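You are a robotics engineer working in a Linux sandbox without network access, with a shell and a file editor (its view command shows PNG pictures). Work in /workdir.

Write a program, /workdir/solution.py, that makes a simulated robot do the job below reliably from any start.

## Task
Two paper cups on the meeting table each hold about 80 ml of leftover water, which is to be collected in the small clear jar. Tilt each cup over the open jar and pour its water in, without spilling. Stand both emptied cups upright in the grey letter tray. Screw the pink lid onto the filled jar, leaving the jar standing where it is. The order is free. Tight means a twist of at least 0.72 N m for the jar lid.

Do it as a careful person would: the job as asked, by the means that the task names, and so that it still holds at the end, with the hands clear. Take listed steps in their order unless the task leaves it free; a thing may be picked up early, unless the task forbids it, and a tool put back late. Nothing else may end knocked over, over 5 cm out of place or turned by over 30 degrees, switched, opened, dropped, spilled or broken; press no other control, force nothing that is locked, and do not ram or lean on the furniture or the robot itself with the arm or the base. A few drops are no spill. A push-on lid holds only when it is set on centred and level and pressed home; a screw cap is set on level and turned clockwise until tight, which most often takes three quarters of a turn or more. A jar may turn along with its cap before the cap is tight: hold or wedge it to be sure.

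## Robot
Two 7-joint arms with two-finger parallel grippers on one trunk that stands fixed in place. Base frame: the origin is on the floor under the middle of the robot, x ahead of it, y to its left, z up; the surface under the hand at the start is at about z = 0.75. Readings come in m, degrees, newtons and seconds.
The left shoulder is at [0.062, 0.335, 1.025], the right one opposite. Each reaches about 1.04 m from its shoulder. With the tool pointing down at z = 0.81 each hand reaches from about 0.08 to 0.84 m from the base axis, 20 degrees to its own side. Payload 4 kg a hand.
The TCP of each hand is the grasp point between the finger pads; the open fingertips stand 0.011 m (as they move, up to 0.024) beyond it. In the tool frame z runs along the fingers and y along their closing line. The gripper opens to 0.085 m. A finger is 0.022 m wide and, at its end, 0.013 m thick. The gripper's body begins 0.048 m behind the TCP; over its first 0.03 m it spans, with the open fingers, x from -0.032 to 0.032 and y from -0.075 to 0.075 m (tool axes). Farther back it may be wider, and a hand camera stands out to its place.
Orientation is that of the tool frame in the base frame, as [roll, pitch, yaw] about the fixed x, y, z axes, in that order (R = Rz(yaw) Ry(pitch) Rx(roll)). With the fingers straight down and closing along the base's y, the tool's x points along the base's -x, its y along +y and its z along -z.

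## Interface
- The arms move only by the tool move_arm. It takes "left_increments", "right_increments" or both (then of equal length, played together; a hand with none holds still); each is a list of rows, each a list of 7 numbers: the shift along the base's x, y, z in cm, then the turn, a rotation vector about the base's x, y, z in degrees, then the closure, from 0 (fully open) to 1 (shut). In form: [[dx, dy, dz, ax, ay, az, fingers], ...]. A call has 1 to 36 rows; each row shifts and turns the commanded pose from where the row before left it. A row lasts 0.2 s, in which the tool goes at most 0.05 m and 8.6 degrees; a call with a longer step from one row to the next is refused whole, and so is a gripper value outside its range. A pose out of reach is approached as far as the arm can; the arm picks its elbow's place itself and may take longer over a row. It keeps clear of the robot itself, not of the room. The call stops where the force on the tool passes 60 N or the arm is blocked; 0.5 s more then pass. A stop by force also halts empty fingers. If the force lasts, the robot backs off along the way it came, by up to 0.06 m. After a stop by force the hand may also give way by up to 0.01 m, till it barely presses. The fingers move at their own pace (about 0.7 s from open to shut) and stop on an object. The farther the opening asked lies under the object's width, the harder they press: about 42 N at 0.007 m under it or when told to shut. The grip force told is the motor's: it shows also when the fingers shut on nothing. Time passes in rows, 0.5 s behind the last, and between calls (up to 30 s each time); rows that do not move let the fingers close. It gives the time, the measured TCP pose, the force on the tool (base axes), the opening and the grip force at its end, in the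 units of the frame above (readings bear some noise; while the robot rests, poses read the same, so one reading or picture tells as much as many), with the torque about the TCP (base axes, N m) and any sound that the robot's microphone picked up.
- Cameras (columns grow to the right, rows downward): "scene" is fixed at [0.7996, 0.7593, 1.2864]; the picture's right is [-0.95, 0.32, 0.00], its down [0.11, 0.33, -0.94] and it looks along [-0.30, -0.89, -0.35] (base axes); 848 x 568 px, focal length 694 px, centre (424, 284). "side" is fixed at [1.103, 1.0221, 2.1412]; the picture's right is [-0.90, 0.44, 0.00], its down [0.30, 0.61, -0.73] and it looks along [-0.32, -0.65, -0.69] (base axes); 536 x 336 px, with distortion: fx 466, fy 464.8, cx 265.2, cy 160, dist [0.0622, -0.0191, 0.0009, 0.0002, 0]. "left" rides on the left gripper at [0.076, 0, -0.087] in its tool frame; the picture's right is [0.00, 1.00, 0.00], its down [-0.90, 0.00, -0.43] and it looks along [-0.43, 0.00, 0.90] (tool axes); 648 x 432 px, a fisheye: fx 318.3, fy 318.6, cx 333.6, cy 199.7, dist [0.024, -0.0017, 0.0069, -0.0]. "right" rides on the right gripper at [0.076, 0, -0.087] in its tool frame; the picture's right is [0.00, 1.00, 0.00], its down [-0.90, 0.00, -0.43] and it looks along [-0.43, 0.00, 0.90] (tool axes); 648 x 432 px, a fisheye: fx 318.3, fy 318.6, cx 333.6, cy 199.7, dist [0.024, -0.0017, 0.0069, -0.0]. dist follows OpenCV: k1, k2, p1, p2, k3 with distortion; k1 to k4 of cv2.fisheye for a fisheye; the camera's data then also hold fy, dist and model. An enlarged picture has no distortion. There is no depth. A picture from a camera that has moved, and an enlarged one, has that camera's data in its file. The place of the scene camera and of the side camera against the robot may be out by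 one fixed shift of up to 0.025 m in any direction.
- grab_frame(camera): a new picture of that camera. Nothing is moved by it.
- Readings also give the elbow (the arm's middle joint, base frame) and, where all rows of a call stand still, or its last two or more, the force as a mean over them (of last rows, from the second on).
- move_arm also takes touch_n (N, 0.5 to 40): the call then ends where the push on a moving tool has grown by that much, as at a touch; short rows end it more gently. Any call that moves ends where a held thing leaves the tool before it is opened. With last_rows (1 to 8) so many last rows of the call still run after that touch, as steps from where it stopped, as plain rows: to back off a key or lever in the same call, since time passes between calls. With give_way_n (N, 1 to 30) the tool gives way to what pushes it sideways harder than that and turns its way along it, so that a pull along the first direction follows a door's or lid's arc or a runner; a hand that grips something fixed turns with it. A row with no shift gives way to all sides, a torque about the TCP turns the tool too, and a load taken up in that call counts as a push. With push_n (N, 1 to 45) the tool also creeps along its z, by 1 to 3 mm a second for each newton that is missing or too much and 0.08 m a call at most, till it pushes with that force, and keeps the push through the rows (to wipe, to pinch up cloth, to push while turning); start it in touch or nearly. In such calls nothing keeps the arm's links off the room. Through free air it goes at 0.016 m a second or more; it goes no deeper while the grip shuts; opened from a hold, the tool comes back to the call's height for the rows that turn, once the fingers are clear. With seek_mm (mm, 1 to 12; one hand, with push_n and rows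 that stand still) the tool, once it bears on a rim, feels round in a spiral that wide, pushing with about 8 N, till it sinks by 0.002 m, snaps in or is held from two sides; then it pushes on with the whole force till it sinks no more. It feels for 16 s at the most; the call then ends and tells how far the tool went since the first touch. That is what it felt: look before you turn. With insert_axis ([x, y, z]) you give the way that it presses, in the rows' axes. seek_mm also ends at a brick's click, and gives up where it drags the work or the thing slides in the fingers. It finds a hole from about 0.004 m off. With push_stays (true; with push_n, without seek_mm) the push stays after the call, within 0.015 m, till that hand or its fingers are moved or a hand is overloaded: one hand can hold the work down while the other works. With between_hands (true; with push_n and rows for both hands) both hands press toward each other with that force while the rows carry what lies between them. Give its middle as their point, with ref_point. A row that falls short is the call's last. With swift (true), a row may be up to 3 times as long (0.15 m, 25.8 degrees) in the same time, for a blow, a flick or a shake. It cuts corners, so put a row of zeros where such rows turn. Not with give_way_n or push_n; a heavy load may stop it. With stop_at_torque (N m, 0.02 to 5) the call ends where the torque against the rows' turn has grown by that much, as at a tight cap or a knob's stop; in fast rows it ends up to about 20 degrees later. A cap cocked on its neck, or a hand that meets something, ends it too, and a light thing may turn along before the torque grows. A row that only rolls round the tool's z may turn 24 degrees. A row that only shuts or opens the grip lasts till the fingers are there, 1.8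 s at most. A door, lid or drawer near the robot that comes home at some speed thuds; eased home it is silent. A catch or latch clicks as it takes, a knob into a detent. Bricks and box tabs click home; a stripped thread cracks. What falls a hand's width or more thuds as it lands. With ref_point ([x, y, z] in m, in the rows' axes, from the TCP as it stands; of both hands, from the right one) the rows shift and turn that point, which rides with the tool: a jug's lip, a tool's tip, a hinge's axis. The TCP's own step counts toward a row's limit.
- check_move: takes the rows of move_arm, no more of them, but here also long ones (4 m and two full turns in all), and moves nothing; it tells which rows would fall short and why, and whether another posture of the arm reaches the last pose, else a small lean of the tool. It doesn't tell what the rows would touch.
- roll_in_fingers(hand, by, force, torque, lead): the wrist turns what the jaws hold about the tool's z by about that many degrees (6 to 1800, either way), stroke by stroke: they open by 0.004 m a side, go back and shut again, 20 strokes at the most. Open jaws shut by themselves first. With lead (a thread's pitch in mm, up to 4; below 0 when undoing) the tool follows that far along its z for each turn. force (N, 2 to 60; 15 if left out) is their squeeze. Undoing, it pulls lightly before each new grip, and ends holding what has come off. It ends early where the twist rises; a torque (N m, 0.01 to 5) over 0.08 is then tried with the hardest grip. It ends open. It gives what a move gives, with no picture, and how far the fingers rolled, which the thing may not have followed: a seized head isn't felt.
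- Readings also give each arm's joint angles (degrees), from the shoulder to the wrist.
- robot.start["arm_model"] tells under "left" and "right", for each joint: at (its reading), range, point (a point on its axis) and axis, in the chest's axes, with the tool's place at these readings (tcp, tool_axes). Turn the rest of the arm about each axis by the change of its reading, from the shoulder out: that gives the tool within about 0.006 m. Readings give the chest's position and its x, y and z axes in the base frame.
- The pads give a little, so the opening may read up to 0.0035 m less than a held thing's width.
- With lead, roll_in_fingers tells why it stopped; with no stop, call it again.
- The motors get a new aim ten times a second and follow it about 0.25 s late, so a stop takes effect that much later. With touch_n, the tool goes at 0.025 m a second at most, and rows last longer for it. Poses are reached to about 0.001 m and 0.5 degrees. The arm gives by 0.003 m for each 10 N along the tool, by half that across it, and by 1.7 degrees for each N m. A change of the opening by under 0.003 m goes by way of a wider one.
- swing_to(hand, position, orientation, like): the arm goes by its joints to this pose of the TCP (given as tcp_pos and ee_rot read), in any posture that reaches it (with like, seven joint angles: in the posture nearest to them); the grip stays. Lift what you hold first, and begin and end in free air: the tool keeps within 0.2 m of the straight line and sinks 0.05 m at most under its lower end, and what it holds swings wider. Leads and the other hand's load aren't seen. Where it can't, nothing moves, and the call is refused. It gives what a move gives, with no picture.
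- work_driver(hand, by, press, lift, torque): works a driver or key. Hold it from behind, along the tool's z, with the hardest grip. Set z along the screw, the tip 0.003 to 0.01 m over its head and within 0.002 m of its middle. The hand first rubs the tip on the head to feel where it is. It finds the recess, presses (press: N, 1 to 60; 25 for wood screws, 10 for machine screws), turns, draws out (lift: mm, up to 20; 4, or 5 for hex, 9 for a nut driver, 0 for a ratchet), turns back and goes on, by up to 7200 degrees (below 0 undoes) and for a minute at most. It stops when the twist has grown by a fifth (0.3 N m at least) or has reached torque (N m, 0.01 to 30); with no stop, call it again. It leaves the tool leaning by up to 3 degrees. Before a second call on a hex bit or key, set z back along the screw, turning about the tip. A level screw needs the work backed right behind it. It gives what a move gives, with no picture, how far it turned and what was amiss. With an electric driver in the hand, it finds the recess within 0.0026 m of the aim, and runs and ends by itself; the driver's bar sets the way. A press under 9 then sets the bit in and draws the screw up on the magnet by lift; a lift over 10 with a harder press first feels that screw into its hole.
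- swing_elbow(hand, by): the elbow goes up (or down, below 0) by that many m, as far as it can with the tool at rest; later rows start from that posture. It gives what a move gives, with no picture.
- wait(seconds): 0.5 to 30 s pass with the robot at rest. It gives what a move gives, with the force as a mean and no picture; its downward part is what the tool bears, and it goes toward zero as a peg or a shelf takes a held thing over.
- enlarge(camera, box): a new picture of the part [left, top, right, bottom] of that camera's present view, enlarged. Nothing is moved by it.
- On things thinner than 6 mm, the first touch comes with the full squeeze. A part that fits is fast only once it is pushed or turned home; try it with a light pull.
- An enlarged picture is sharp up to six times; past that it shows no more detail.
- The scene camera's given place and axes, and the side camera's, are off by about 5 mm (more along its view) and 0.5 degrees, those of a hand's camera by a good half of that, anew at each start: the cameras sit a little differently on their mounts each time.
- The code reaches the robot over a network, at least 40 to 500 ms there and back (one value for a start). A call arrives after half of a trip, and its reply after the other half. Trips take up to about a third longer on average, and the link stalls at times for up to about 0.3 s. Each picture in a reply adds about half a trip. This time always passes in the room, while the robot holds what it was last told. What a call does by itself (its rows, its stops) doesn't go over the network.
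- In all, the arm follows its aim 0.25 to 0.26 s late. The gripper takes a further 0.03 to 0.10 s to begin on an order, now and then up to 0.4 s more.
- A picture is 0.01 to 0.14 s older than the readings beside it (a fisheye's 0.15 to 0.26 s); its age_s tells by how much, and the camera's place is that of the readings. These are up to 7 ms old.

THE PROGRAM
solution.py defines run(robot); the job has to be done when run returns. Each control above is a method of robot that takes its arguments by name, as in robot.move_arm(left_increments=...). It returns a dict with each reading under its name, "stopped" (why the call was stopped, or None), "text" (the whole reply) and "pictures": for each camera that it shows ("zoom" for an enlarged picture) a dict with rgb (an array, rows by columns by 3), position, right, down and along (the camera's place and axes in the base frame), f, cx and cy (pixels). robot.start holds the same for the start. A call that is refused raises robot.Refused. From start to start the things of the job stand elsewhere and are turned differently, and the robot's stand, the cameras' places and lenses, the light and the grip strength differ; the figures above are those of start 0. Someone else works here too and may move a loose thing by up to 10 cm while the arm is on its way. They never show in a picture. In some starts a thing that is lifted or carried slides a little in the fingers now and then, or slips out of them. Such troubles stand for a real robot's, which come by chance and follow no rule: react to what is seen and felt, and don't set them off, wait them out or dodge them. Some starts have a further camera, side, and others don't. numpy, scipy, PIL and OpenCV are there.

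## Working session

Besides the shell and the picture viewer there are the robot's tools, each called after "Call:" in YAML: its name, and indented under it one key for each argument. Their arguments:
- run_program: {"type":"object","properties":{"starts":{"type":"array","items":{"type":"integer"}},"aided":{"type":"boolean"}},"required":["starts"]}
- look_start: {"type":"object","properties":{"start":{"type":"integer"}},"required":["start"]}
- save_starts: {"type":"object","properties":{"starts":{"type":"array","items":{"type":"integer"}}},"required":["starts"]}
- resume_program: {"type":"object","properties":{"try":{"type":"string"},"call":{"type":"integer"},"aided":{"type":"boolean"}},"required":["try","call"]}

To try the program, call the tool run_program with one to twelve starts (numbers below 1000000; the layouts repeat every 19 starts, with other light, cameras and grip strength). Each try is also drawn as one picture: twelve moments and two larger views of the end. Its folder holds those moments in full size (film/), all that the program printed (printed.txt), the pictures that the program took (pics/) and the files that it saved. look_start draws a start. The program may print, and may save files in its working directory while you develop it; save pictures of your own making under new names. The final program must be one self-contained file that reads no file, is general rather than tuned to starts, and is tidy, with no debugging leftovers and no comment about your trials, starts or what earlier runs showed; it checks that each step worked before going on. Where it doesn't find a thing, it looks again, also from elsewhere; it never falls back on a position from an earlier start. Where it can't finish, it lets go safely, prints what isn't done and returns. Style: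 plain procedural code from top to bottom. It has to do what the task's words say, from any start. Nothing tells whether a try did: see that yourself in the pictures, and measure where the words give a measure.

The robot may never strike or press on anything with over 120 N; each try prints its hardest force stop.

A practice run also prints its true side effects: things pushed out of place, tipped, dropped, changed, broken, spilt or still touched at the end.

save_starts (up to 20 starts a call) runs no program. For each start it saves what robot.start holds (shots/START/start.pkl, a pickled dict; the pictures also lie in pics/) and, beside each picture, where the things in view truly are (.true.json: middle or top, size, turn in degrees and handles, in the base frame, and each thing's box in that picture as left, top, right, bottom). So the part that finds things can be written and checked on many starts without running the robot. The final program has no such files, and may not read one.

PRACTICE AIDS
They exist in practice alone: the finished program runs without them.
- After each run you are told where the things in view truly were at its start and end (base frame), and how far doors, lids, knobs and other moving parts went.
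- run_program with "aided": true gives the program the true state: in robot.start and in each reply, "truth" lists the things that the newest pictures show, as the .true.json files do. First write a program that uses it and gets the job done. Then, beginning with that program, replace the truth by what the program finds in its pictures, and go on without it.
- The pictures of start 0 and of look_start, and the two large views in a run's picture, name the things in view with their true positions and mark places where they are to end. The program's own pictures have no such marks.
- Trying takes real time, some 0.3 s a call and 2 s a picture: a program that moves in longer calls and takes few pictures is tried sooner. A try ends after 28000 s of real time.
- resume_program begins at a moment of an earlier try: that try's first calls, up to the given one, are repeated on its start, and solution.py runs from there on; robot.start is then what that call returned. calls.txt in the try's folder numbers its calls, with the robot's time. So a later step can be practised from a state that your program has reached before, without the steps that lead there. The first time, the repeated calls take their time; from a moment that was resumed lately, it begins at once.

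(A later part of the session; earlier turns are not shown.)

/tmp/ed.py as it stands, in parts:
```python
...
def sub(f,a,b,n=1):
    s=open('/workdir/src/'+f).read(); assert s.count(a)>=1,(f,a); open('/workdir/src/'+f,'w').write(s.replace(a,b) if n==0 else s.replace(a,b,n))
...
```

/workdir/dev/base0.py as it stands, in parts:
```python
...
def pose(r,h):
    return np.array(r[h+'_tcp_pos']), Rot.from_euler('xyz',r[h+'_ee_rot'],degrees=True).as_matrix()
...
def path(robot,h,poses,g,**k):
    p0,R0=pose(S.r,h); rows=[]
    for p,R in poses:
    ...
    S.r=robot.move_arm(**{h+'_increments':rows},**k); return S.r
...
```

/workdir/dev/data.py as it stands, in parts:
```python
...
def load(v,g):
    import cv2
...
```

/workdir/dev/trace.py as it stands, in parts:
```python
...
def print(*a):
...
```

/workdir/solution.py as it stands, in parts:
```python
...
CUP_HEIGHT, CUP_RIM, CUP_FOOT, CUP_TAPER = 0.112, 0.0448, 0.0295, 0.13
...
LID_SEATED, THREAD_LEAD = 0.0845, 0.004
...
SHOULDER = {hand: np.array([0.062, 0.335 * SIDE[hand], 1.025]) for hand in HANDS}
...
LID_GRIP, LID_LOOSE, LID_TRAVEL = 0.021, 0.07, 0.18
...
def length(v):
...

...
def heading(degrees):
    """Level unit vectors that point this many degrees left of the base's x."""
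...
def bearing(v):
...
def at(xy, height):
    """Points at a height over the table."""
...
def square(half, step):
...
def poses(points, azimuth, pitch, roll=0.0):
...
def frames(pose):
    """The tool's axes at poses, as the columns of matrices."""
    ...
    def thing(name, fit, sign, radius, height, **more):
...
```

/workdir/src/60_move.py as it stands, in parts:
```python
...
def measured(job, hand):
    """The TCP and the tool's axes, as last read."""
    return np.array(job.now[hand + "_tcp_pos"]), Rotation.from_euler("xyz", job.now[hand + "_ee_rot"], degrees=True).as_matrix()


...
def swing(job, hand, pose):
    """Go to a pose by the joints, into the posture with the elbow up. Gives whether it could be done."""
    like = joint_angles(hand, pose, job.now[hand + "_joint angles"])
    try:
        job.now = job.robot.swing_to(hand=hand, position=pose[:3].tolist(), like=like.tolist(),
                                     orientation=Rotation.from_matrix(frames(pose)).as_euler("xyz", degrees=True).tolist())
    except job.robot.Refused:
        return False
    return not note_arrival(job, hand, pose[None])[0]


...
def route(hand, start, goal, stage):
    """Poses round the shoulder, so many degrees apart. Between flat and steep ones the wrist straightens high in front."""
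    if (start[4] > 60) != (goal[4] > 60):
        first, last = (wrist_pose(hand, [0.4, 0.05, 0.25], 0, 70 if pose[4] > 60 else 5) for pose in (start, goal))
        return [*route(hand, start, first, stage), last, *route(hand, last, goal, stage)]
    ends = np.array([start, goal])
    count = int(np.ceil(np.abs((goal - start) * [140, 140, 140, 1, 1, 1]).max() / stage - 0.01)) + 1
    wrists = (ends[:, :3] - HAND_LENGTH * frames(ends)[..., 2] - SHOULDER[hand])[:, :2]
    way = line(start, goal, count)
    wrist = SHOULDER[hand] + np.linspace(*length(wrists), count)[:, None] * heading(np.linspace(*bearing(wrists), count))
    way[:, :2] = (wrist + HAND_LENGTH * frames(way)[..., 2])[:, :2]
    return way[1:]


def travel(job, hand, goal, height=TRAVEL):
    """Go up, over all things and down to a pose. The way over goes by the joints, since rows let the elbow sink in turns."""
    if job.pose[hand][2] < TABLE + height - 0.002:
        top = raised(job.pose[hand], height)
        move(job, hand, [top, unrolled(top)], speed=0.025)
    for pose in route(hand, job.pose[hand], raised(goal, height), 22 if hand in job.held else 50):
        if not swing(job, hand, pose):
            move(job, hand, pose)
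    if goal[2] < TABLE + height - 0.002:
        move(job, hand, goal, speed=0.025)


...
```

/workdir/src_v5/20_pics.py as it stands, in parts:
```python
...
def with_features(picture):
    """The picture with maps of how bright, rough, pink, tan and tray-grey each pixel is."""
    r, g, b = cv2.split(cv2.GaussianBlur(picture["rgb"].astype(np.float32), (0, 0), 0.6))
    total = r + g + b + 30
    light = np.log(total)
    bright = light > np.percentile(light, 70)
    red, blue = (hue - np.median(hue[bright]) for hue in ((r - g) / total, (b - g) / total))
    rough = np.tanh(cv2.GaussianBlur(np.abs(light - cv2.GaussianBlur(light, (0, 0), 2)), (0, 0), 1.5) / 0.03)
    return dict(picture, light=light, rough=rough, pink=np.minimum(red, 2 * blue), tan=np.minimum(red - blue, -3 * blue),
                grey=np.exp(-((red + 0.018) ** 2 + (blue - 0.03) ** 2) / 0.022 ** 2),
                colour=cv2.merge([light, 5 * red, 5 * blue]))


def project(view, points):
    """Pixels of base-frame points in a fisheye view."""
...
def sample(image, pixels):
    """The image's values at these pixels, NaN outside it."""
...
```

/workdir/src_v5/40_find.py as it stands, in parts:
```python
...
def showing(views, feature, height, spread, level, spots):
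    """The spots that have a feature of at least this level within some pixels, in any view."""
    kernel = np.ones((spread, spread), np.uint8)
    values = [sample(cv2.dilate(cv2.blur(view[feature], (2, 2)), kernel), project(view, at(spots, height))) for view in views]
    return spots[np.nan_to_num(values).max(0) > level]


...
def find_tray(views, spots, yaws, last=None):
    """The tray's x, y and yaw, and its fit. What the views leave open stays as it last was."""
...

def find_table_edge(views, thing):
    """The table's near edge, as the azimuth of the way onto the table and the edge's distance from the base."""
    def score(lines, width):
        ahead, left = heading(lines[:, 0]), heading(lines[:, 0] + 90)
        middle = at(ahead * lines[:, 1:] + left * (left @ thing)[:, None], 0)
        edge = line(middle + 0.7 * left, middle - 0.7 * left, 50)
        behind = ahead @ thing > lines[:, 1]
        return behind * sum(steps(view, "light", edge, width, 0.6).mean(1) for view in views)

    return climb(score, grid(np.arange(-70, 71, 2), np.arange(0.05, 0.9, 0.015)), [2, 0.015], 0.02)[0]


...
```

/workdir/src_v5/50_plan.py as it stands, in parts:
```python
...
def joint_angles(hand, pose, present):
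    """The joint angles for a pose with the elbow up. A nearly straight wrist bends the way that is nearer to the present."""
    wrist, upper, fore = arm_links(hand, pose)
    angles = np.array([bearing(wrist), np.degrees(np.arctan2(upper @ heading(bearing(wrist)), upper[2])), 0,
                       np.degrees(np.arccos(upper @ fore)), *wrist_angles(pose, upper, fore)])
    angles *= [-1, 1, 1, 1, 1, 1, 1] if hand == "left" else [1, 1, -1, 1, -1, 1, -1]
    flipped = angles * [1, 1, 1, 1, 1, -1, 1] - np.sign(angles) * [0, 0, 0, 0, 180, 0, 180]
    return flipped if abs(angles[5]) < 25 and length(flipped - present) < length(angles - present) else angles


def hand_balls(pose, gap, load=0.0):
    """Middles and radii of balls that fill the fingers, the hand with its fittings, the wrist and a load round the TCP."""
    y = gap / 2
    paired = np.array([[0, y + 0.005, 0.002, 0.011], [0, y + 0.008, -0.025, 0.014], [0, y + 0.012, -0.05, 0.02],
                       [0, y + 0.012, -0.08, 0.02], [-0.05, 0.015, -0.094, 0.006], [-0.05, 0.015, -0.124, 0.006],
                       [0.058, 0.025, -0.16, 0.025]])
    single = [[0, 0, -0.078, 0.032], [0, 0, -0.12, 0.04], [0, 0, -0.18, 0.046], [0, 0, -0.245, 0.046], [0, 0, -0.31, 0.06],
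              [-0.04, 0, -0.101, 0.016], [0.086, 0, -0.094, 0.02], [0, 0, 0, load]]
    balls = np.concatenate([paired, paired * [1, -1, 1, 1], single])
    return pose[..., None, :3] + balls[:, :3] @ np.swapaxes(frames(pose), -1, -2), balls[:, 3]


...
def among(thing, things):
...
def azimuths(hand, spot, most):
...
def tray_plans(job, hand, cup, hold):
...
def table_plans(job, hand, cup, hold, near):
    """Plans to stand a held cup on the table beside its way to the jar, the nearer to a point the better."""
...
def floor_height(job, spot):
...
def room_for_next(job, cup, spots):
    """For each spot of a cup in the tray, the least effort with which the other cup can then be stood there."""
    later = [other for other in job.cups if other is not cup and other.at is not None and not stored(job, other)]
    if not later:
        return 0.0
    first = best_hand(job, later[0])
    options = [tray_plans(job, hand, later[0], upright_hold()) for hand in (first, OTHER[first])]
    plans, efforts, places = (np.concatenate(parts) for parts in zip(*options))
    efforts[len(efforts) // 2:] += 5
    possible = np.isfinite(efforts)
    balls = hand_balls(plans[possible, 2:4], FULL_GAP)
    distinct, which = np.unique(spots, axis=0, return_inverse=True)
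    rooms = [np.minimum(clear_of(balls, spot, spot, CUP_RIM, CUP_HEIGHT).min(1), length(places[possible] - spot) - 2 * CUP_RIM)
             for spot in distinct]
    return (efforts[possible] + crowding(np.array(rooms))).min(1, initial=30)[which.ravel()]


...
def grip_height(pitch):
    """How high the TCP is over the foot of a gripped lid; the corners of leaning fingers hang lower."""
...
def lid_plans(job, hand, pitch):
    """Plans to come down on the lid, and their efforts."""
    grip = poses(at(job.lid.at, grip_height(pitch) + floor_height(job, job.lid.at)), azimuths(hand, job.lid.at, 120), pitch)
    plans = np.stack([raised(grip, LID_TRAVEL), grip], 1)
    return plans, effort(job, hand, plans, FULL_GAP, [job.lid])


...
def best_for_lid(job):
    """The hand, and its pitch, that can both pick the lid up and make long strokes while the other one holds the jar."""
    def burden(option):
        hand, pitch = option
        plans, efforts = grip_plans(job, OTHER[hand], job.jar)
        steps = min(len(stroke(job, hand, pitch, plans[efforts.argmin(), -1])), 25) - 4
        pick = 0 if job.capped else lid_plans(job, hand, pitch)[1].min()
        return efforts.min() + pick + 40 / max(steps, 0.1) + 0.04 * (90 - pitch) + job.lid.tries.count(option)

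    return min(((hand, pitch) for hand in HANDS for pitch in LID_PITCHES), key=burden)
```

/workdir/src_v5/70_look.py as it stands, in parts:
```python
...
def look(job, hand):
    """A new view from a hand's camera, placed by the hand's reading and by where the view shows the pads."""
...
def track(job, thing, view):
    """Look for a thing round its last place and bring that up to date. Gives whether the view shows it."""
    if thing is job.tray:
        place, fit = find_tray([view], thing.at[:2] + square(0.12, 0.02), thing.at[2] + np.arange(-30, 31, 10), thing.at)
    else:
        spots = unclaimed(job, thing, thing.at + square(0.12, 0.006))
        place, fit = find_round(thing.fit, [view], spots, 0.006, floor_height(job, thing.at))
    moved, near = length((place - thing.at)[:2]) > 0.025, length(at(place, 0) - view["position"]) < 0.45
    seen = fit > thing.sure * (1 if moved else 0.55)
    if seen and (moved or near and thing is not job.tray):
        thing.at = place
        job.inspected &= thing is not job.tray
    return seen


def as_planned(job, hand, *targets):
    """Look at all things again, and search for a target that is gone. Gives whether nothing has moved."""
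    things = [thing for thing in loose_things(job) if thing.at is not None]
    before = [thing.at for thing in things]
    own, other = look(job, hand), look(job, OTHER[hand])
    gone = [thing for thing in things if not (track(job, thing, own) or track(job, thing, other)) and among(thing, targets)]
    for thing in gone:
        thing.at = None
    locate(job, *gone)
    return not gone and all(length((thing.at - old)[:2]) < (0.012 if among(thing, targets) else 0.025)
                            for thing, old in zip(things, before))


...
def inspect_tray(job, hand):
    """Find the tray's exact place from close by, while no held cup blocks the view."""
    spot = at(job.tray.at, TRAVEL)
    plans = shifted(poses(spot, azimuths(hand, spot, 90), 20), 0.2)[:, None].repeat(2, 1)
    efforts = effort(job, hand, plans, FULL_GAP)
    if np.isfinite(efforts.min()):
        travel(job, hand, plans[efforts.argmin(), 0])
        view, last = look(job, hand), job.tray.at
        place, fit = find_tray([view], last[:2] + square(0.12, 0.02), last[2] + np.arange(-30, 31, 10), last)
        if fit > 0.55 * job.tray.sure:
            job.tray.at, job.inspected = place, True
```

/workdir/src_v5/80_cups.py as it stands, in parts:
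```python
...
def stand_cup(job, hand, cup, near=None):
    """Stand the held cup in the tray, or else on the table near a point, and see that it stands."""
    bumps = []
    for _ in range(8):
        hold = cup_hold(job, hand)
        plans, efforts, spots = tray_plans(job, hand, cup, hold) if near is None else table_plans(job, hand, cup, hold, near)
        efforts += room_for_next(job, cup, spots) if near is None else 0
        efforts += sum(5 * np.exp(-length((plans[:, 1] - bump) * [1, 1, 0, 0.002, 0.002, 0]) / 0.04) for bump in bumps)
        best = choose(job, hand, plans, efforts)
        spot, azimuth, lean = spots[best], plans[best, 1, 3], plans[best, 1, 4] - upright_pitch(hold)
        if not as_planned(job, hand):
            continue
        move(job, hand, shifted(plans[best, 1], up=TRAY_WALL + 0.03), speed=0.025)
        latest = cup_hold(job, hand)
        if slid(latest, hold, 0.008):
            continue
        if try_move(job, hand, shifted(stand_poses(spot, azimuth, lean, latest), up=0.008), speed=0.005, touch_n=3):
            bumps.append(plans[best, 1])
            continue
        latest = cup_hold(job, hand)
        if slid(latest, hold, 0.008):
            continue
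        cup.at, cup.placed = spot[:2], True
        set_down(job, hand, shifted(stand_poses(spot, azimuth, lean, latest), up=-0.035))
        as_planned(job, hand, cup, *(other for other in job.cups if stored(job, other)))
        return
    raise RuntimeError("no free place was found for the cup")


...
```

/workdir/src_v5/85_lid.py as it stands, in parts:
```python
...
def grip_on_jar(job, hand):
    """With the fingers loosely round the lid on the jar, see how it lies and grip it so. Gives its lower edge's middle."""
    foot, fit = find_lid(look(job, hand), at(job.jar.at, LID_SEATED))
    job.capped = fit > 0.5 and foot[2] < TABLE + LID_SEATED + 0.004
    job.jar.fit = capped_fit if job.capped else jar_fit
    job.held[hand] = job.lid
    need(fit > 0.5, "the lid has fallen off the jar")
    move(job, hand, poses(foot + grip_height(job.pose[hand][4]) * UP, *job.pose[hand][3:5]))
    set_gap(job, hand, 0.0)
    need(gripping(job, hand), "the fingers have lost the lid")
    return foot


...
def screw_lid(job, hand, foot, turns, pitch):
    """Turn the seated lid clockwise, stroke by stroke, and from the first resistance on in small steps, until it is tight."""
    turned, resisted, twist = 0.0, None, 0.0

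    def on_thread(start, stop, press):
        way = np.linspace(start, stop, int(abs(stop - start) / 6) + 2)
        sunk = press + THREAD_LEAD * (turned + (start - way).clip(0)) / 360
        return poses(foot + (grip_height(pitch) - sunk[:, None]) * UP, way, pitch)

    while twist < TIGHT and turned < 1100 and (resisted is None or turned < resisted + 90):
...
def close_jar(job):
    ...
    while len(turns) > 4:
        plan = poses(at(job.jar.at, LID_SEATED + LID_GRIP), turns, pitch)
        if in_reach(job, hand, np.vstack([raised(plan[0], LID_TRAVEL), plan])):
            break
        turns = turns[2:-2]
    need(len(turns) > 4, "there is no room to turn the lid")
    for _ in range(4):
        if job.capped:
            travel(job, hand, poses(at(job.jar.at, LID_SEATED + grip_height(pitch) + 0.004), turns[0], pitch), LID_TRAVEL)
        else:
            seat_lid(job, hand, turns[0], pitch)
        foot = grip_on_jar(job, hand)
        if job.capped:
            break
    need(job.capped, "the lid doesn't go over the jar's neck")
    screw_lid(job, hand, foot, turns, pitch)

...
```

```bash
cd /workdir && python - <<'E'
import sys,re; sys.path[:0]=['dev']
from ed import *
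sub('20_pics.py','''    return dict(picture, light=light, rough=rough, pink=np.minimum(red, 2 * blue), tan=np.minimum(red - blue, -3 * blue),
                grey=np.exp(-((red + 0.018) ** 2 + (blue - 0.03) ** 2) / 0.022 ** 2),
                colour=cv2.merge([light, 5 * red, 5 * blue]))''','''    return dict(picture, light=light, rough=rough, colour=cv2.merge([light, 5 * red, 5 * blue]),
                pink=np.minimum(red, 2 * blue), tan=np.minimum(red - blue, -3 * blue),
                grey=np.exp(-((red + 0.018) ** 2 + (blue - 0.03) ** 2) / 0.022 ** 2))''')
sub('40_find.py','''    kernel = np.ones((spread, spread), np.uint8)
    values = [sample(cv2.dilate(cv2.blur(view[feature], (2, 2)), kernel), project(view, at(spots, height))) for view in views]''','''    kernel, points = np.ones((spread, spread), np.uint8), at(spots, height)
    values = [sample(cv2.dilate(cv2.blur(view[feature], (2, 2)), kernel), project(view, points)) for view in views]''')
sub('50_plan.py','A nearly straight wrist bends the way that is nearer to the present.','A nearly straight wrist bends the nearer way.')
sub('50_plan.py','Middles and radii of balls that fill the fingers, the hand with its fittings, the wrist and a load round the TCP.','Middles and radii of balls that fill the fingers, the hand with its fittings, the wrist and a load.')
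sub('50_plan.py',''' [0, 0, -0.245, 0.046], [0, 0, -0.31, 0.06],
              [-0.04''',''' [0, 0, -0.245, 0.046],
              [0, 0, -0.31, 0.06], [-0.04''')
sub('50_plan.py','''.min(1), length(places[possible] - spot) - 2 * CUP_RIM)
             for spot in distinct]''','''.min(1),
                        length(places[possible] - spot) - 2 * CUP_RIM) for spot in distinct]''')
sub('50_plan.py','''    grip = poses(at(job.lid.at, grip_height(pitch) + floor_height(job, job.lid.at)), azimuths(hand, job.lid.at, 120), pitch)''','''    spot = at(job.lid.at, grip_height(pitch) + floor_height(job, job.lid.at))
    grip = poses(spot, azimuths(hand, job.lid.at, 120), pitch)''')
sub('50_plan.py','that can both pick the lid up and make long strokes while the other one holds the jar.','that can pick the lid up and make long strokes while the other one holds the jar.')
sub('60_move.py','''    return np.array(job.now[hand + "_tcp_pos"]), Rotation.from_euler("xyz", job.now[hand + "_ee_rot"], degrees=True).as_matrix()''','''    turn = Rotation.from_euler("xyz", job.now[hand + "_ee_rot"], degrees=True)
    return np.array(job.now[hand + "_tcp_pos"]), turn.as_matrix()''')
sub('60_move.py','''    try:
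        job.now = job.robot.swing_to(hand=hand, position=pose[:3].tolist(), like=like.tolist(),
                                     orientation=Rotation.from_matrix(frames(pose)).as_euler("xyz", degrees=True).tolist())''','''    turn = Rotation.from_matrix(frames(pose)).as_euler("xyz", degrees=True)
    try:
        job.now = job.robot.swing_to(hand=hand, position=pose[:3].tolist(), orientation=turn.tolist(),
                                     like=like.tolist())''')
sub('60_move.py','Between flat and steep ones the wrist straightens high in front.','From flat to steep the wrist straightens high in front.')
sub('60_move.py','''    wrist = SHOULDER[hand] + np.linspace(*length(wrists), count)[:, None] * heading(np.linspace(*bearing(wrists), count))
    way[:, :2] = (wrist + HAND''','''    wrist = np.linspace(*length(wrists), count)[:, None] * heading(np.linspace(*bearing(wrists), count))
    way[:, :2] = (SHOULDER[hand] + wrist + HAND''')
sub('60_move.py','Go up, over all things and down to a pose. The way over goes by the joints, since rows let the elbow sink in turns.','Go up, over all things and down to a pose. The way over goes by the joints, which keeps the elbow up.')
sub('70_look.py','''        place, fit = find_tray([view], thing.at[:2] + square(0.12, 0.02), thing.at[2] + np.arange(-30, 31, 10), thing.at)''','''        place, fit = tray_near(view, thing.at)''')
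sub('70_look.py','''        view, last = look(job, hand), job.tray.at
        place, fit = find_tray([view], last[:2] + square(0.12, 0.02), last[2] + np.arange(-30, 31, 10), last)''','''        place, fit = tray_near(look(job, hand), job.tray.at)''')
sub('40_find.py','''def find_table_edge(''','''def tray_near(view, last):
    return find_tray([view], last[:2] + square(0.12, 0.02), last[2] + np.arange(-30, 31, 10), last)


def find_table_edge(''')
sub('70_look.py','''    gone = [thing for thing in things if not (track(job, thing, own) or track(job, thing, other)) and among(thing, targets)]''','''    unseen = [thing for thing in things if not (track(job, thing, own) or track(job, thing, other))]
    gone = [thing for thing in unseen if among(thing, targets)]''')
sub('80_cups.py','''        plans, efforts, spots = tray_plans(job, hand, cup, hold) if near is None else table_plans(job, hand, cup, hold, near)
        efforts += room_for_next(job, cup, spots) if near is None else 0
''','''        if near is None:
            plans, efforts, spots = tray_plans(job, hand, cup, hold)
            efforts += room_for_next(job, cup, spots)
        else:
            plans, efforts, spots = table_plans(job, hand, cup, hold, near)
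''')
sub('85_lid.py',"With the fingers loosely round the lid on the jar, see how it lies and grip it so. Gives its lower edge's middle.","See how the lid lies on the jar between the loose fingers, and grip it so. Gives its lower edge's middle.")
sub('85_lid.py',"Turn the seated lid clockwise, stroke by stroke, and from the first resistance on in small steps, until it is tight.","Turn the seated lid clockwise until it is tight: stroke by stroke, and in small steps once it resists.")
sub('85_lid.py','''            travel(job, hand, poses(at(job.jar.at, LID_SEATED + grip_height(pitch) + 0.004), turns[0], pitch), LID_TRAVEL)''','''            spot = at(job.jar.at, LID_SEATED + grip_height(pitch) + 0.004)
            travel(job, hand, poses(spot, turns[0], pitch), LID_TRAVEL)''')
E
./build.sh final; grep -c '.\{121,\}' solution.py; grep -n "print\|open(\|pickle\|truth\|start\b.*[0-9][0-9]" solution.py | cut -c1-140; sed -n '/the job$/,$p' solution.py | tail -22; cp solution.py final_v1.py
```

```text
1320 solution.py
0
299:    return max((climb(score, start[None], [0.015, 0.015, 6], 0.012) for start in starts), key=lambda found: found[1])
640:        print("Trouble:", trouble)
732:    if (start[4] > 60) != (goal[4] > 60):
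736:    count = int(np.ceil(np.abs((goal - start) * [140, 140, 140, 1, 1, 1]).max() / stage - 0.01)) + 1
1018:            print(f"A cup is poured out: it got {lost:.2f} N lighter.")
1187:        sunk = press + THREAD_LEAD * (turned + (start - way).clip(0)) / 360
1199:            move(job, hand, on_thread(start, start - 5, 0.001))
1200:        elif try_move(job, hand, on_thread(start, turns[-1], 0.0015), spin=6, stop_at_torque=0.4):
1209:    print(f"The lid is tight: it took a twist of {twist:.2f} N m after {turned:.0f} degrees.")
1320:    print("Not done: " + "; ".join(undone) if undone else "The job is done.")
            job.held[hand].at = job.pose[hand][:2]
            attempt(job, set_down, hand, unrolled(at_height(job.pose[hand], 0.02)))


def remoteness(job, cup):
    return np.inf if cup.at is None or job.jar.at is None else length(cup.at - job.jar.at)


def run(robot):
    job = new_job(robot)
    if attempt(job, begin):
        for cup in sorted(job.cups, key=lambda cup: remoteness(job, cup)) * 2:
            for _ in range(3):
                if not stored(job, cup) and not attempt(job, clear_cup, cup):
                    let_go(job)
        for _ in range(8):
            if not job.closed and not attempt(job, close_jar):
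                let_go(job)
    undone = ["a cup isn't emptied into the jar" for cup in job.cups if cup.full]
    undone += ["a cup doesn't stand in the tray" for cup in job.cups if not stored(job, cup)]
    undone += [] if job.closed else ["the lid isn't tight on the jar"]
    print("Not done: " + "; ".join(undone) if undone else "The job is done.")
```

Call:
run_program:
  starts: [168,169,170,171,172,173,174,175,176,177,178,179]

```text
start 168: the program ran to its end; ended at 471 s after 204 calls; force stops 0; side effects: none; picture: runs/025_start168/film.png
truly, at the start (base frame, m): paper cup middle [0.378, 0.82, 0.806], turned -28.0 degrees; plastic jar middle [0.512, 0.324, 0.796], turned -26.0 degrees; letter tray top [0.611, 0.583, 0.754], turned 51.0 degrees; paper cup middle [0.835, 0.329, 0.806], turned 91.0 degrees
truly, at the end (base frame, m): paper cup middle [0.591, 0.663, 0.81], turned -49.0 degrees; plastic jar middle [0.511, 0.325, 0.796], turned -27.0 degrees; letter tray top [0.611, 0.583, 0.754], turned 51.0 degrees; paper cup middle [0.716, 0.538, 0.81], turned 48.0 degrees; jar lid middle [0.511, 0.325, 0.839], turned -167.0 degrees
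truly, parts that move: cable box lid turns from 0 (shut) to 105 (open) degrees: -0 at the start, -0 to -0 on the way, -0 at the end
A cup is poured out: it got 0.86 N lighter.
A cup is poured out: it got 0.69 N lighter.
The lid is tight: it took a twist of 1.14 N m after 267 degrees.
The job is done.

start 169: the program ran to its end; ended at 463 s after 199 calls; force stops 0; side effects: none; picture: runs/025_start169/film.png
truly, at the start (base frame, m): paper cup middle [0.35, 0.214, 0.806], turned -73.0 degrees; plastic jar middle [0.522, -0.273, 0.796], turned -7.0 degrees; letter tray top [0.976, -0.093, 0.754], turned -145.0 degrees; paper cup middle [0.468, -0.391, 0.806], turned -110.0 degrees; jar lid middle [0.42, -0.15, 0.757], turned -90.0 degrees
truly, at the end (base frame, m): paper cup middle [1.03, -0.148, 0.81], turned -165.0 degrees; plastic jar middle [0.521, -0.272, 0.796], turned -7.0 degrees; letter tray top [0.976, -0.093, 0.754], turned -145.0 degrees; paper cup middle [0.943, -0.026, 0.81], turned -114.0 degrees; jar lid middle [0.521, -0.272, 0.839], turned 156.0 degrees
truly, parts that move: cable box lid turns from 0 (shut) to 105 (open) degrees: -0 at the start, -0 to -0 on the way, -0 at the end
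A cup is poured out: it got 0.93 N lighter.
A cup is poured out: it got 0.91 N lighter.
The lid is tight: it took a twist of 1.15 N m after 266 degrees.
The job is done.

start 170: the program ran to its end; ended at 714 s after 297 calls; force stops 0; side effects: none; picture: runs/025_start170/film.png
truly, at the start (base frame, m): paper cup middle [0.384, 0.012, 0.806], turned 64.0 degrees; plastic jar middle [0.503, 0.018, 0.796], turned 94.0 degrees; letter tray top [0.834, 0.028, 0.754], turned 114.0 degrees; paper cup middle [0.591, -0.41, 0.806], turned -60.0 degrees; jar lid middle [0.42, -0.15, 0.757], turned -90.0 degrees
truly, at the end (base frame, m): paper cup middle [0.797, -0.047, 0.81], turned 107.0 degrees; plastic jar middle [0.502, 0.018, 0.796], turned 92.0 degrees; letter tray top [0.834, 0.028, 0.754], turned 114.0 degrees; paper cup middle [0.917, 0.072, 0.81], turned -10.0 degrees
truly, parts that move: cable box lid turns from 0 (shut) to 105 (open) degrees: -0 at the start, -0 to -0 on the way, -0 at the end; white pen button slides from 0 (shut) to 5 (open) mm: -0 at the start, -0 to -0 on the way, -0 at the end
A cup is poured out: it got 0.75 N lighter.
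Trouble: the right arm finds no way
A cup is poured out: it got 1.01 N lighter.
The lid is tight: it took a twist of 1.18 N m after 267 degrees.
The job is done.

start 171: the program ran to its end; ended at 1098 s after 621 calls; force stops 0; side effects: cup tipped; picture: runs/025_start171/film.png
truly, at the start (base frame, m): paper cup middle [0.311, 0.008, 0.806], turned 15.0 degrees; plastic jar middle [0.496, 0.013, 0.796], turned 171.0 degrees; letter tray top [0.865, -0.218, 0.754], turned 168.0 degrees; paper cup middle [0.407, -0.276, 0.806], turned -12.0 degrees; jar lid middle [0.32, -0.15, 0.757], turned -90.0 degrees
truly, at the end (base frame, m): paper cup middle [0.958, -0.178, 0.816], turned 91.0 degrees; plastic jar middle [0.494, 0.012, 0.796], turned 162.0 degrees; letter tray top [0.874, -0.225, 0.754], turned 169.0 degrees; paper cup middle [0.863, -0.133, 0.81], turned 70.0 degrees
truly, parts that move: cable box lid turns from 0 (shut) to 105 (open) degrees: -0 at the start, -0 to -0 on the way, -0 at the end
A cup is poured out: it got 0.99 N lighter.
Trouble: the cup has slipped from the fingers
Trouble: the cup has slipped from the fingers
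Trouble: the cup is nowhere to be seen
Trouble: the cup is nowhere to be seen
A cup is poured out: it got 0.59 N lighter.
Trouble: the left arm finds no way
Trouble: no free place was found for the cup
Trouble: no free place was found for the cup
Trouble: the cup is nowhere to be seen
Trouble: the cup is nowhere to be seen
Trouble: the cup is nowhere to be seen
The lid is tight: it took a twist of 1.17 N m after 277 degrees.
Not done: a cup doesn't stand in the tray

start 172: the program ran to its end; ended at 524 s after 249 calls; force stops 0; side effects: none; picture: runs/025_start172/film.png
truly, at the start (base frame, m): paper cup middle [0.669, 0.31, 0.806], turned -21.0 degrees; plastic jar middle [0.695, 0.09, 0.796], turned 178.0 degrees; letter tray top [0.983, 0.031, 0.754], turned 105.0 degrees; paper cup middle [0.631, -0.433, 0.806], turned 147.0 degrees; jar lid middle [0.57, -0.1, 0.757], turned -90.0 degrees
truly, at the end (base frame, m): paper cup middle [1.0, -0.014, 0.81], turned -42.0 degrees; plastic jar middle [0.694, 0.092, 0.796], turned 179.0 degrees; letter tray top [0.983, 0.031, 0.754], turned 105.0 degrees; paper cup middle [0.945, 0.072, 0.81], turned -148.0 degrees
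truly, parts that move: cable box lid turns from 0 (shut) to 105 (open) degrees: -0 at the start, -0 to -0 on the way, -0 at the end; red pen button slides from 0 (shut) to 5 (open) mm: -0 at the start, -0 to -0 on the way, -0 at the end
A cup is poured out: it got 0.82 N lighter.
A cup is poured out: it got 0.82 N lighter.
Trouble: the lid has slipped from the fingers
The lid is tight: it took a twist of 1.07 N m after 266 degrees.
The job is done.

start 173: the program ran to its end; ended at 473 s after 200 calls; force stops 0; side effects: none; picture: runs/025_start173/film.png
truly, at the start (base frame, m): paper cup middle [0.601, 0.062, 0.806], turned 145.0 degrees; plastic jar middle [0.416, -0.281, 0.796], turned -103.0 degrees; letter tray top [0.961, -0.074, 0.754], turned -35.0 degrees; paper cup middle [0.575, -0.418, 0.806], turned -75.0 degrees; jar lid middle [0.42, -0.15, 0.757], turned -90.0 degrees
truly, at the end (base frame, m): paper cup middle [0.945, -0.152, 0.81], turned 179.0 degrees; plastic jar middle [0.414, -0.28, 0.796], turned -106.0 degrees; letter tray top [0.961, -0.074, 0.754], turned -35.0 degrees; paper cup middle [1.005, -0.028, 0.81], turned -96.0 degrees; jar lid middle [0.414, -0.28, 0.839], turned 125.0 degrees
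truly, parts that move: cable box lid turns from 0 (shut) to 105 (open) degrees: -0 at the start, -0 to -0 on the way, -0 at the end
A cup is poured out: it got 0.74 N lighter.
A cup is poured out: it got 0.78 N lighter.
The lid is tight: it took a twist of 1.13 N m after 267 degrees.
The job is done.

start 174: the program ran to its end; ended at 460 s after 209 calls; force stops 0; side effects: none; picture: runs/025_start174/film.png
truly, at the start (base frame, m): paper cup middle [0.534, 0.296, 0.806], turned -99.0 degrees; plastic jar middle [0.383, -0.262, 0.796], turned -107.0 degrees; letter tray top [0.972, -0.045, 0.754], turned -103.0 degrees; paper cup middle [0.577, -0.435, 0.806], turned -71.0 degrees
truly, at the end (base frame, m): paper cup middle [0.884, -0.013, 0.81], turned -122.0 degrees; plastic jar middle [0.383, -0.259, 0.796], turned -113.0 degrees; letter tray top [0.972, -0.045, 0.754], turned -103.0 degrees; paper cup middle [0.99, -0.058, 0.81], turned -23.0 degrees; jar lid middle [0.383, -0.259, 0.839], turned 130.0 degrees
truly, parts that move: cable box lid turns from 0 (shut) to 105 (open) degrees: -0 at the start, -0 to -0 on the way, -0 at the end
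A cup is poured out: it got 0.72 N lighter.
A cup is poured out: it got 0.82 N lighter.
The lid is tight: it took a twist of 1.12 N m after 271 degrees.
The job is done.

start 175: the program ran to its end; ended at 455 s after 206 calls; force stops 0; side effects: none; picture: runs/025_start175/film.png
truly, at the start (base frame, m): paper cup middle [0.548, 0.105, 0.806], turned -105.0 degrees; plastic jar middle [0.59, -0.093, 0.796], turned -48.0 degrees; letter tray top [0.997, -0.143, 0.754], turned -10.0 degrees; paper cup middle [0.371, -0.459, 0.806], turned -164.0 degrees; jar lid middle [0.37, -0.2, 0.757], turned -90.0 degrees
truly, at the end (base frame, m): paper cup middle [0.989, -0.222, 0.81], turned -92.0 degrees; plastic jar middle [0.59, -0.092, 0.796], turned -48.0 degrees; letter tray top [0.997, -0.143, 0.754], turned -10.0 degrees; paper cup middle [0.971, -0.041, 0.81], turned -118.0 degrees
truly, parts that move: cable box lid turns from 0 (shut) to 105 (open) degrees: -0 at the start, -0 to -0 on the way, -0 at the end
A cup is poured out: it got 0.42 N lighter.
A cup is poured out: it got 0.72 N lighter.
The lid is tight: it took a twist of 1.11 N m after 267 degrees.
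The job is done.

start 176: the program ran to its end; ended at 605 s after 239 calls; force stops 0; side effects: none; picture: runs/025_start176/film.png
truly, at the start (base frame, m): paper cup middle [0.887, 0.24, 0.806], turned -132.0 degrees; plastic jar middle [0.801, -0.172, 0.796], turned 102.0 degrees; letter tray top [1.084, -0.12, 0.754], turned -74.0 degrees; paper cup middle [0.695, -0.345, 0.806], turned -6.0 degrees
truly, at the end (base frame, m): paper cup middle [0.964, -0.099, 0.81], turned -154.0 degrees; plastic jar middle [0.799, -0.171, 0.796], turned 99.0 degrees; letter tray top [1.084, -0.12, 0.754], turned -74.0 degrees; paper cup middle [1.045, -0.181, 0.81], turned 39.0 degrees
truly, parts that move: cable box lid turns from 0 (shut) to 105 (open) degrees: -0 at the start, -0 to -0 on the way, -0 at the end; white pen button slides from 0 (shut) to 5 (open) mm: -0 at the start, -0 to -0 on the way, -0 at the end
A cup is poured out: it got 0.89 N lighter.
A cup is poured out: it got 0.70 N lighter.
Trouble: the left arm finds no way
The lid is tight: it took a twist of 1.11 N m after 383 degrees.
The job is done.

start 177: the program ran to its end; ended at 546 s after 242 calls; force stops 0; side effects: none; picture: runs/025_start177/film.png
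truly, at the start (base frame, m): paper cup middle [0.732, 0.199, 0.806], turned -143.0 degrees; plastic jar middle [0.556, 0.047, 0.796], turned 161.0 degrees; letter tray top [1.012, -0.191, 0.754], turned -73.0 degrees; paper cup middle [0.644, -0.409, 0.806], turned -161.0 degrees; jar lid middle [0.62, -0.1, 0.757], turned -90.0 degrees
truly, at the end (base frame, m): paper cup middle [1.066, -0.206, 0.81], turned -146.0 degrees; plastic jar middle [0.555, 0.05, 0.796], turned 146.0 degrees; letter tray top [1.012, -0.191, 0.754], turned -73.0 degrees; paper cup middle [0.939, -0.202, 0.81], turned -103.0 degrees
truly, parts that move: cable box lid turns from 0 (shut) to 105 (open) degrees: -0 at the start, -0 to -0 on the way, -0 at the end
A cup is poured out: it got 0.94 N lighter.
A cup is poured out: it got 0.88 N lighter.
The lid is tight: it took a twist of 1.12 N m after 282 degrees.
The job is done.

start 178: the program ran to its end; ended at 405 s after 194 calls; force stops 0; side effects: none; picture: runs/025_start178/film.png
truly, at the start (base frame, m): paper cup middle [0.546, 0.25, 0.806], turned 20.0 degrees; plastic jar middle [0.524, -0.166, 0.796], turned -159.0 degrees; letter tray top [0.821, 0.094, 0.754], turned -147.0 degrees; paper cup middle [0.506, -0.325, 0.806], turned 51.0 degrees; jar lid middle [0.42, -0.15, 0.757], turned -90.0 degrees
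truly, at the end (base frame, m): paper cup middle [0.802, 0.181, 0.81], turned 29.0 degrees; plastic jar middle [0.524, -0.165, 0.796], turned -160.0 degrees; letter tray top [0.821, 0.094, 0.754], turned -147.0 degrees; paper cup middle [0.891, 0.05, 0.81], turned 59.0 degrees
truly, parts that move: cable box lid turns from 0 (shut) to 105 (open) degrees: -0 at the start, -0 to -0 on the way, -0 at the end; white pen button slides from 0 (shut) to 5 (open) mm: -0 at the start, -0 to -0 on the way, -0 at the end
A cup is poured out: it got 1.10 N lighter.
A cup is poured out: it got 1.03 N lighter.
The lid is tight: it took a twist of 1.12 N m after 267 degrees.
The job is done.

start 179: the program ran to its end; ended at 472 s after 232 calls; force stops 0; side effects: none; picture: runs/025_start179/film.png
truly, at the start (base frame, m): paper cup middle [0.604, 0.142, 0.806], turned -137.0 degrees; plastic jar middle [0.466, -0.259, 0.796], turned -58.0 degrees; letter tray top [0.907, -0.326, 0.754], turned -146.0 degrees; paper cup middle [0.411, -0.474, 0.806], turned -165.0 degrees
truly, at the end (base frame, m): paper cup middle [0.992, -0.386, 0.81], turned -153.0 degrees; plastic jar middle [0.465, -0.254, 0.796], turned -60.0 degrees; letter tray top [0.907, -0.326, 0.754], turned -146.0 degrees; paper cup middle [0.867, -0.245, 0.81], turned -147.0 degrees; jar lid middle [0.465, -0.254, 0.839], turned 156.0 degrees
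truly, parts that move: cable box lid turns from 0 (shut) to 105 (open) degrees: -0 at the start, -0 to -0 on the way, -0 at the end; white pen button slides from 0 (shut) to 5 (open) mm: -0 at the start, -0 to -0 on the way, -0 at the end
A cup is poured out: it got 0.77 N lighter.
A cup is poured out: it got 0.74 N lighter.
The lid is tight: it took a twist of 1.11 N m after 268 degrees.
The job is done.
```

View /workdir/runs/025_start171/film.png

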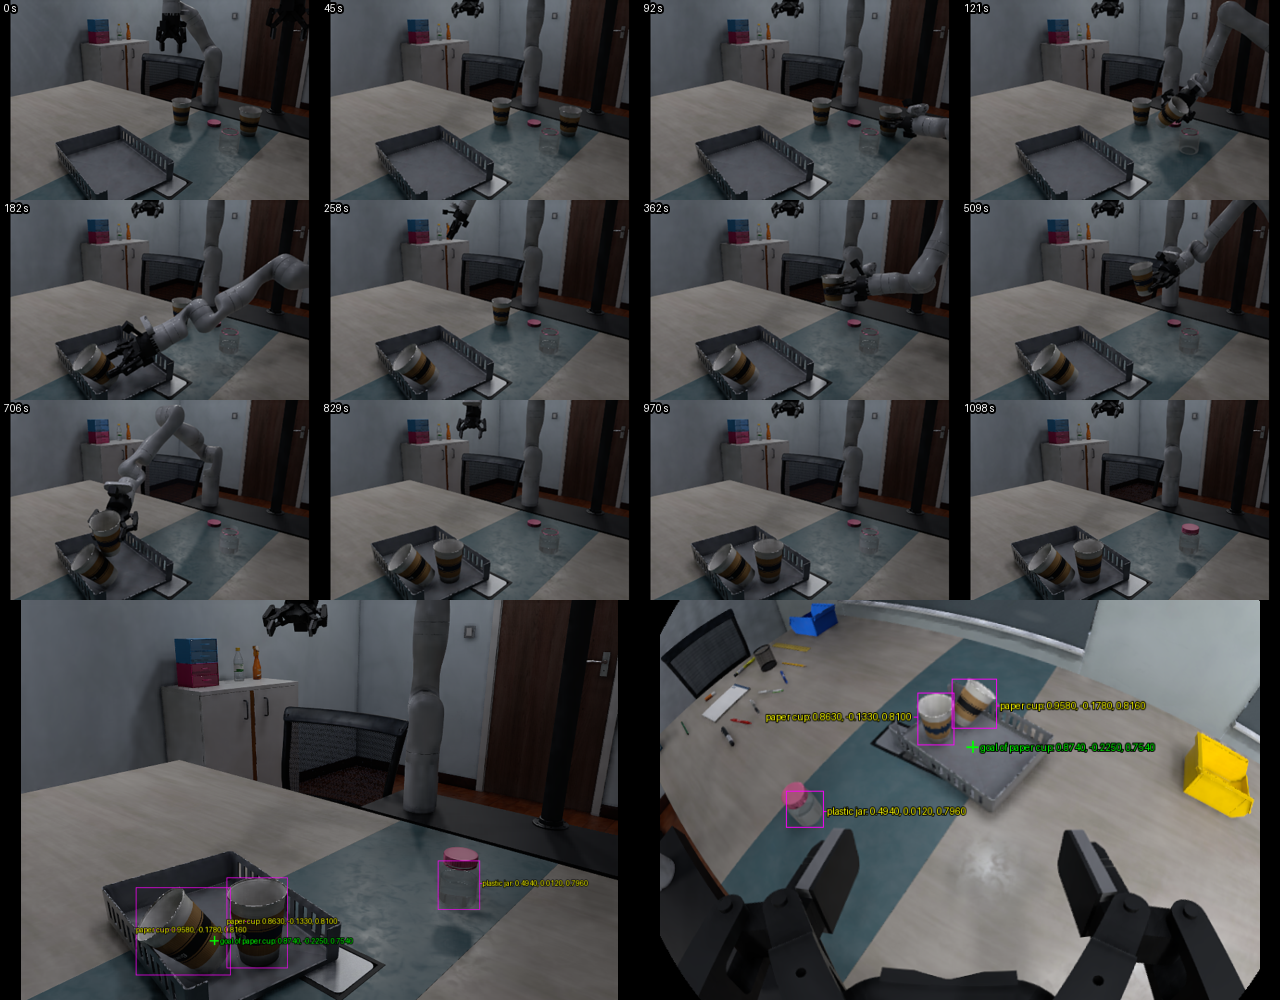

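```bash
cd /workdir; ls runs/025_start171; sed -n 60,135p runs/025_start171/calls.txt | cut -c1-110; ls runs/025_start171/pics | grep png | sed -n 15,60p | tr '\n' ' '
```

```text
calls.txt
film
film.png
pics
printed.txt
solution.py
60 147.4 s move_arm
61 149.6 s grab_frame
62 163.1 s swing_to
63 165.3 s swing_to
64 169.6 s swing_to
65 169.8 s check_move
66 169.9 s grab_frame
67 170.2 s grab_frame
68 172.4 s move_arm
69 172.6 s grab_frame
70 177.1 s move_arm
71 177.3 s grab_frame
72 178.0 s grab_frame
73 179.9 s move_arm
74 182.4 s move_arm
75 185.6 s move_arm
76 185.8 s grab_frame
77 188.3 s move_arm
78 195.3 s swing_to
79 198.2 s swing_to
80 199.5 s move_arm
81 200.8 s move_arm
82 200.9 s grab_frame
83 201.2 s grab_frame
84 203.6 s swing_to
85 203.8 s grab_frame
86 206.0 s swing_to
87 206.2 s grab_frame
88 208.9 s swing_to
89 209.1 s grab_frame
90 211.3 s swing_to
91 211.5 s grab_frame
92 214.8 s swing_to
93 214.9 s grab_frame
94 217.5 s swing_to
95 217.7 s grab_frame
96 221.3 s swing_to
97 221.4 s grab_frame
98 224.0 s swing_to
99 224.2 s grab_frame
100 228.5 s swing_to
101 231.3 s swing_to
102 231.4 s grab_frame
103 234.3 s swing_to
104 237.1 s swing_to
105 237.2 s grab_frame
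106 241.5 s swing_to
107 244.8 s swing_to
108 244.9 s grab_frame
109 247.8 s swing_to
110 251.1 s swing_to
111 251.2 s grab_frame
112 256.1 s swing_to
113 258.4 s swing_to
114 261.3 s swing_to
115 263.5 s swing_to
116 264.8 s move_arm
117 266.1 s move_arm
118 267.3 s move_arm
119 268.6 s move_arm
120 268.8 s grab_frame
121 269.0 s grab_frame
122 271.6 s swing_to
123 271.7 s grab_frame
124 273.9 s swing_to
125 274.1 s grab_frame
126 277.0 s swing_to
127 277.1 s grab_frame
128 279.4 s swing_to
129 279.6 s grab_frame
130 282.9 s swing_to
131 283.1 s grab_frame
132 285.7 s swing_to
133 285.9 s grab_frame
134 289.5 s swing_to
135 289.6 s grab_frame
041_right.png 043_left.png 048_left.png 049_left.png 061_left.png 063_left.png 064_right.png 068_left.png 069_left.png 071_left.png 079_left.png 086_left.png 087_right.png 090_left.png 092_left.png 093_left.png 098_left.png 105_left.png 106_right.png 108_left.png 111_right.png 113_left.png 115_right.png 117_left.png 120_right.png 122_left.png 124_right.png 128_left.png 131_right.png 135_left.png 138_right.png 148_left.png 149_right.png 151_left.png 154_right.png 156_left.png 158_right.png 160_left.png 162_right.png 165_left.png 167_right.png 170_left.png 174_right.png 177_left.png 180_right.png 194_left.png 
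```

```bash
cd /workdir && cat > dev/sheet2.py <<'E'
import sys,cv2,glob,json,numpy as np
d=sys.argv[1]; ims=[]
for n in sys.argv[2:]:
    f=glob.glob(f'runs/{d}/pics/{int(n):03d}_*.png')[0]; im=cv2.imread(f); J=json.load(open(f[:-4]+'.json'))
    print(n,np.round(J['position'],3),np.round(J['along'],2))
    cv2.putText(im,f.split('/')[-1],(10,420),0,.8,(0,0,255),2); ims.append(im)
ims+=[ims[0]*0]*(-len(ims)%3)
cv2.imwrite('v/a.png',cv2.resize(np.vstack([np.hstack(ims[i:i+3]) for i in range(0,len(ims),3)]),None,fx=.7,fy=.7,interpolation=cv2.INTER_AREA))
E
python dev/sheet2.py 025_start171 79 86 87 90 92 93 98 105 106
```

```text
79 [ 0.438 -0.068  1.062] [ 0.78  0.08 -0.62]
86 [ 0.882 -0.125  1.074] [ 0.53 -0.36 -0.76]
87 [ 0.412 -0.478  1.341] [ 0.49  0.28 -0.82]
90 [ 0.882 -0.126  1.023] [ 0.53 -0.36 -0.77]
92 [ 0.882 -0.125  0.951] [ 0.53 -0.36 -0.77]
93 [ 0.883 -0.125  0.952] [ 0.53 -0.36 -0.77]
98 [ 0.822 -0.082  0.958] [ 0.53 -0.36 -0.77]
105 [0.413 0.48  1.339] [ 0.49 -0.28 -0.83]
106 [ 0.412 -0.479  1.341] [ 0.49  0.28 -0.82]
```

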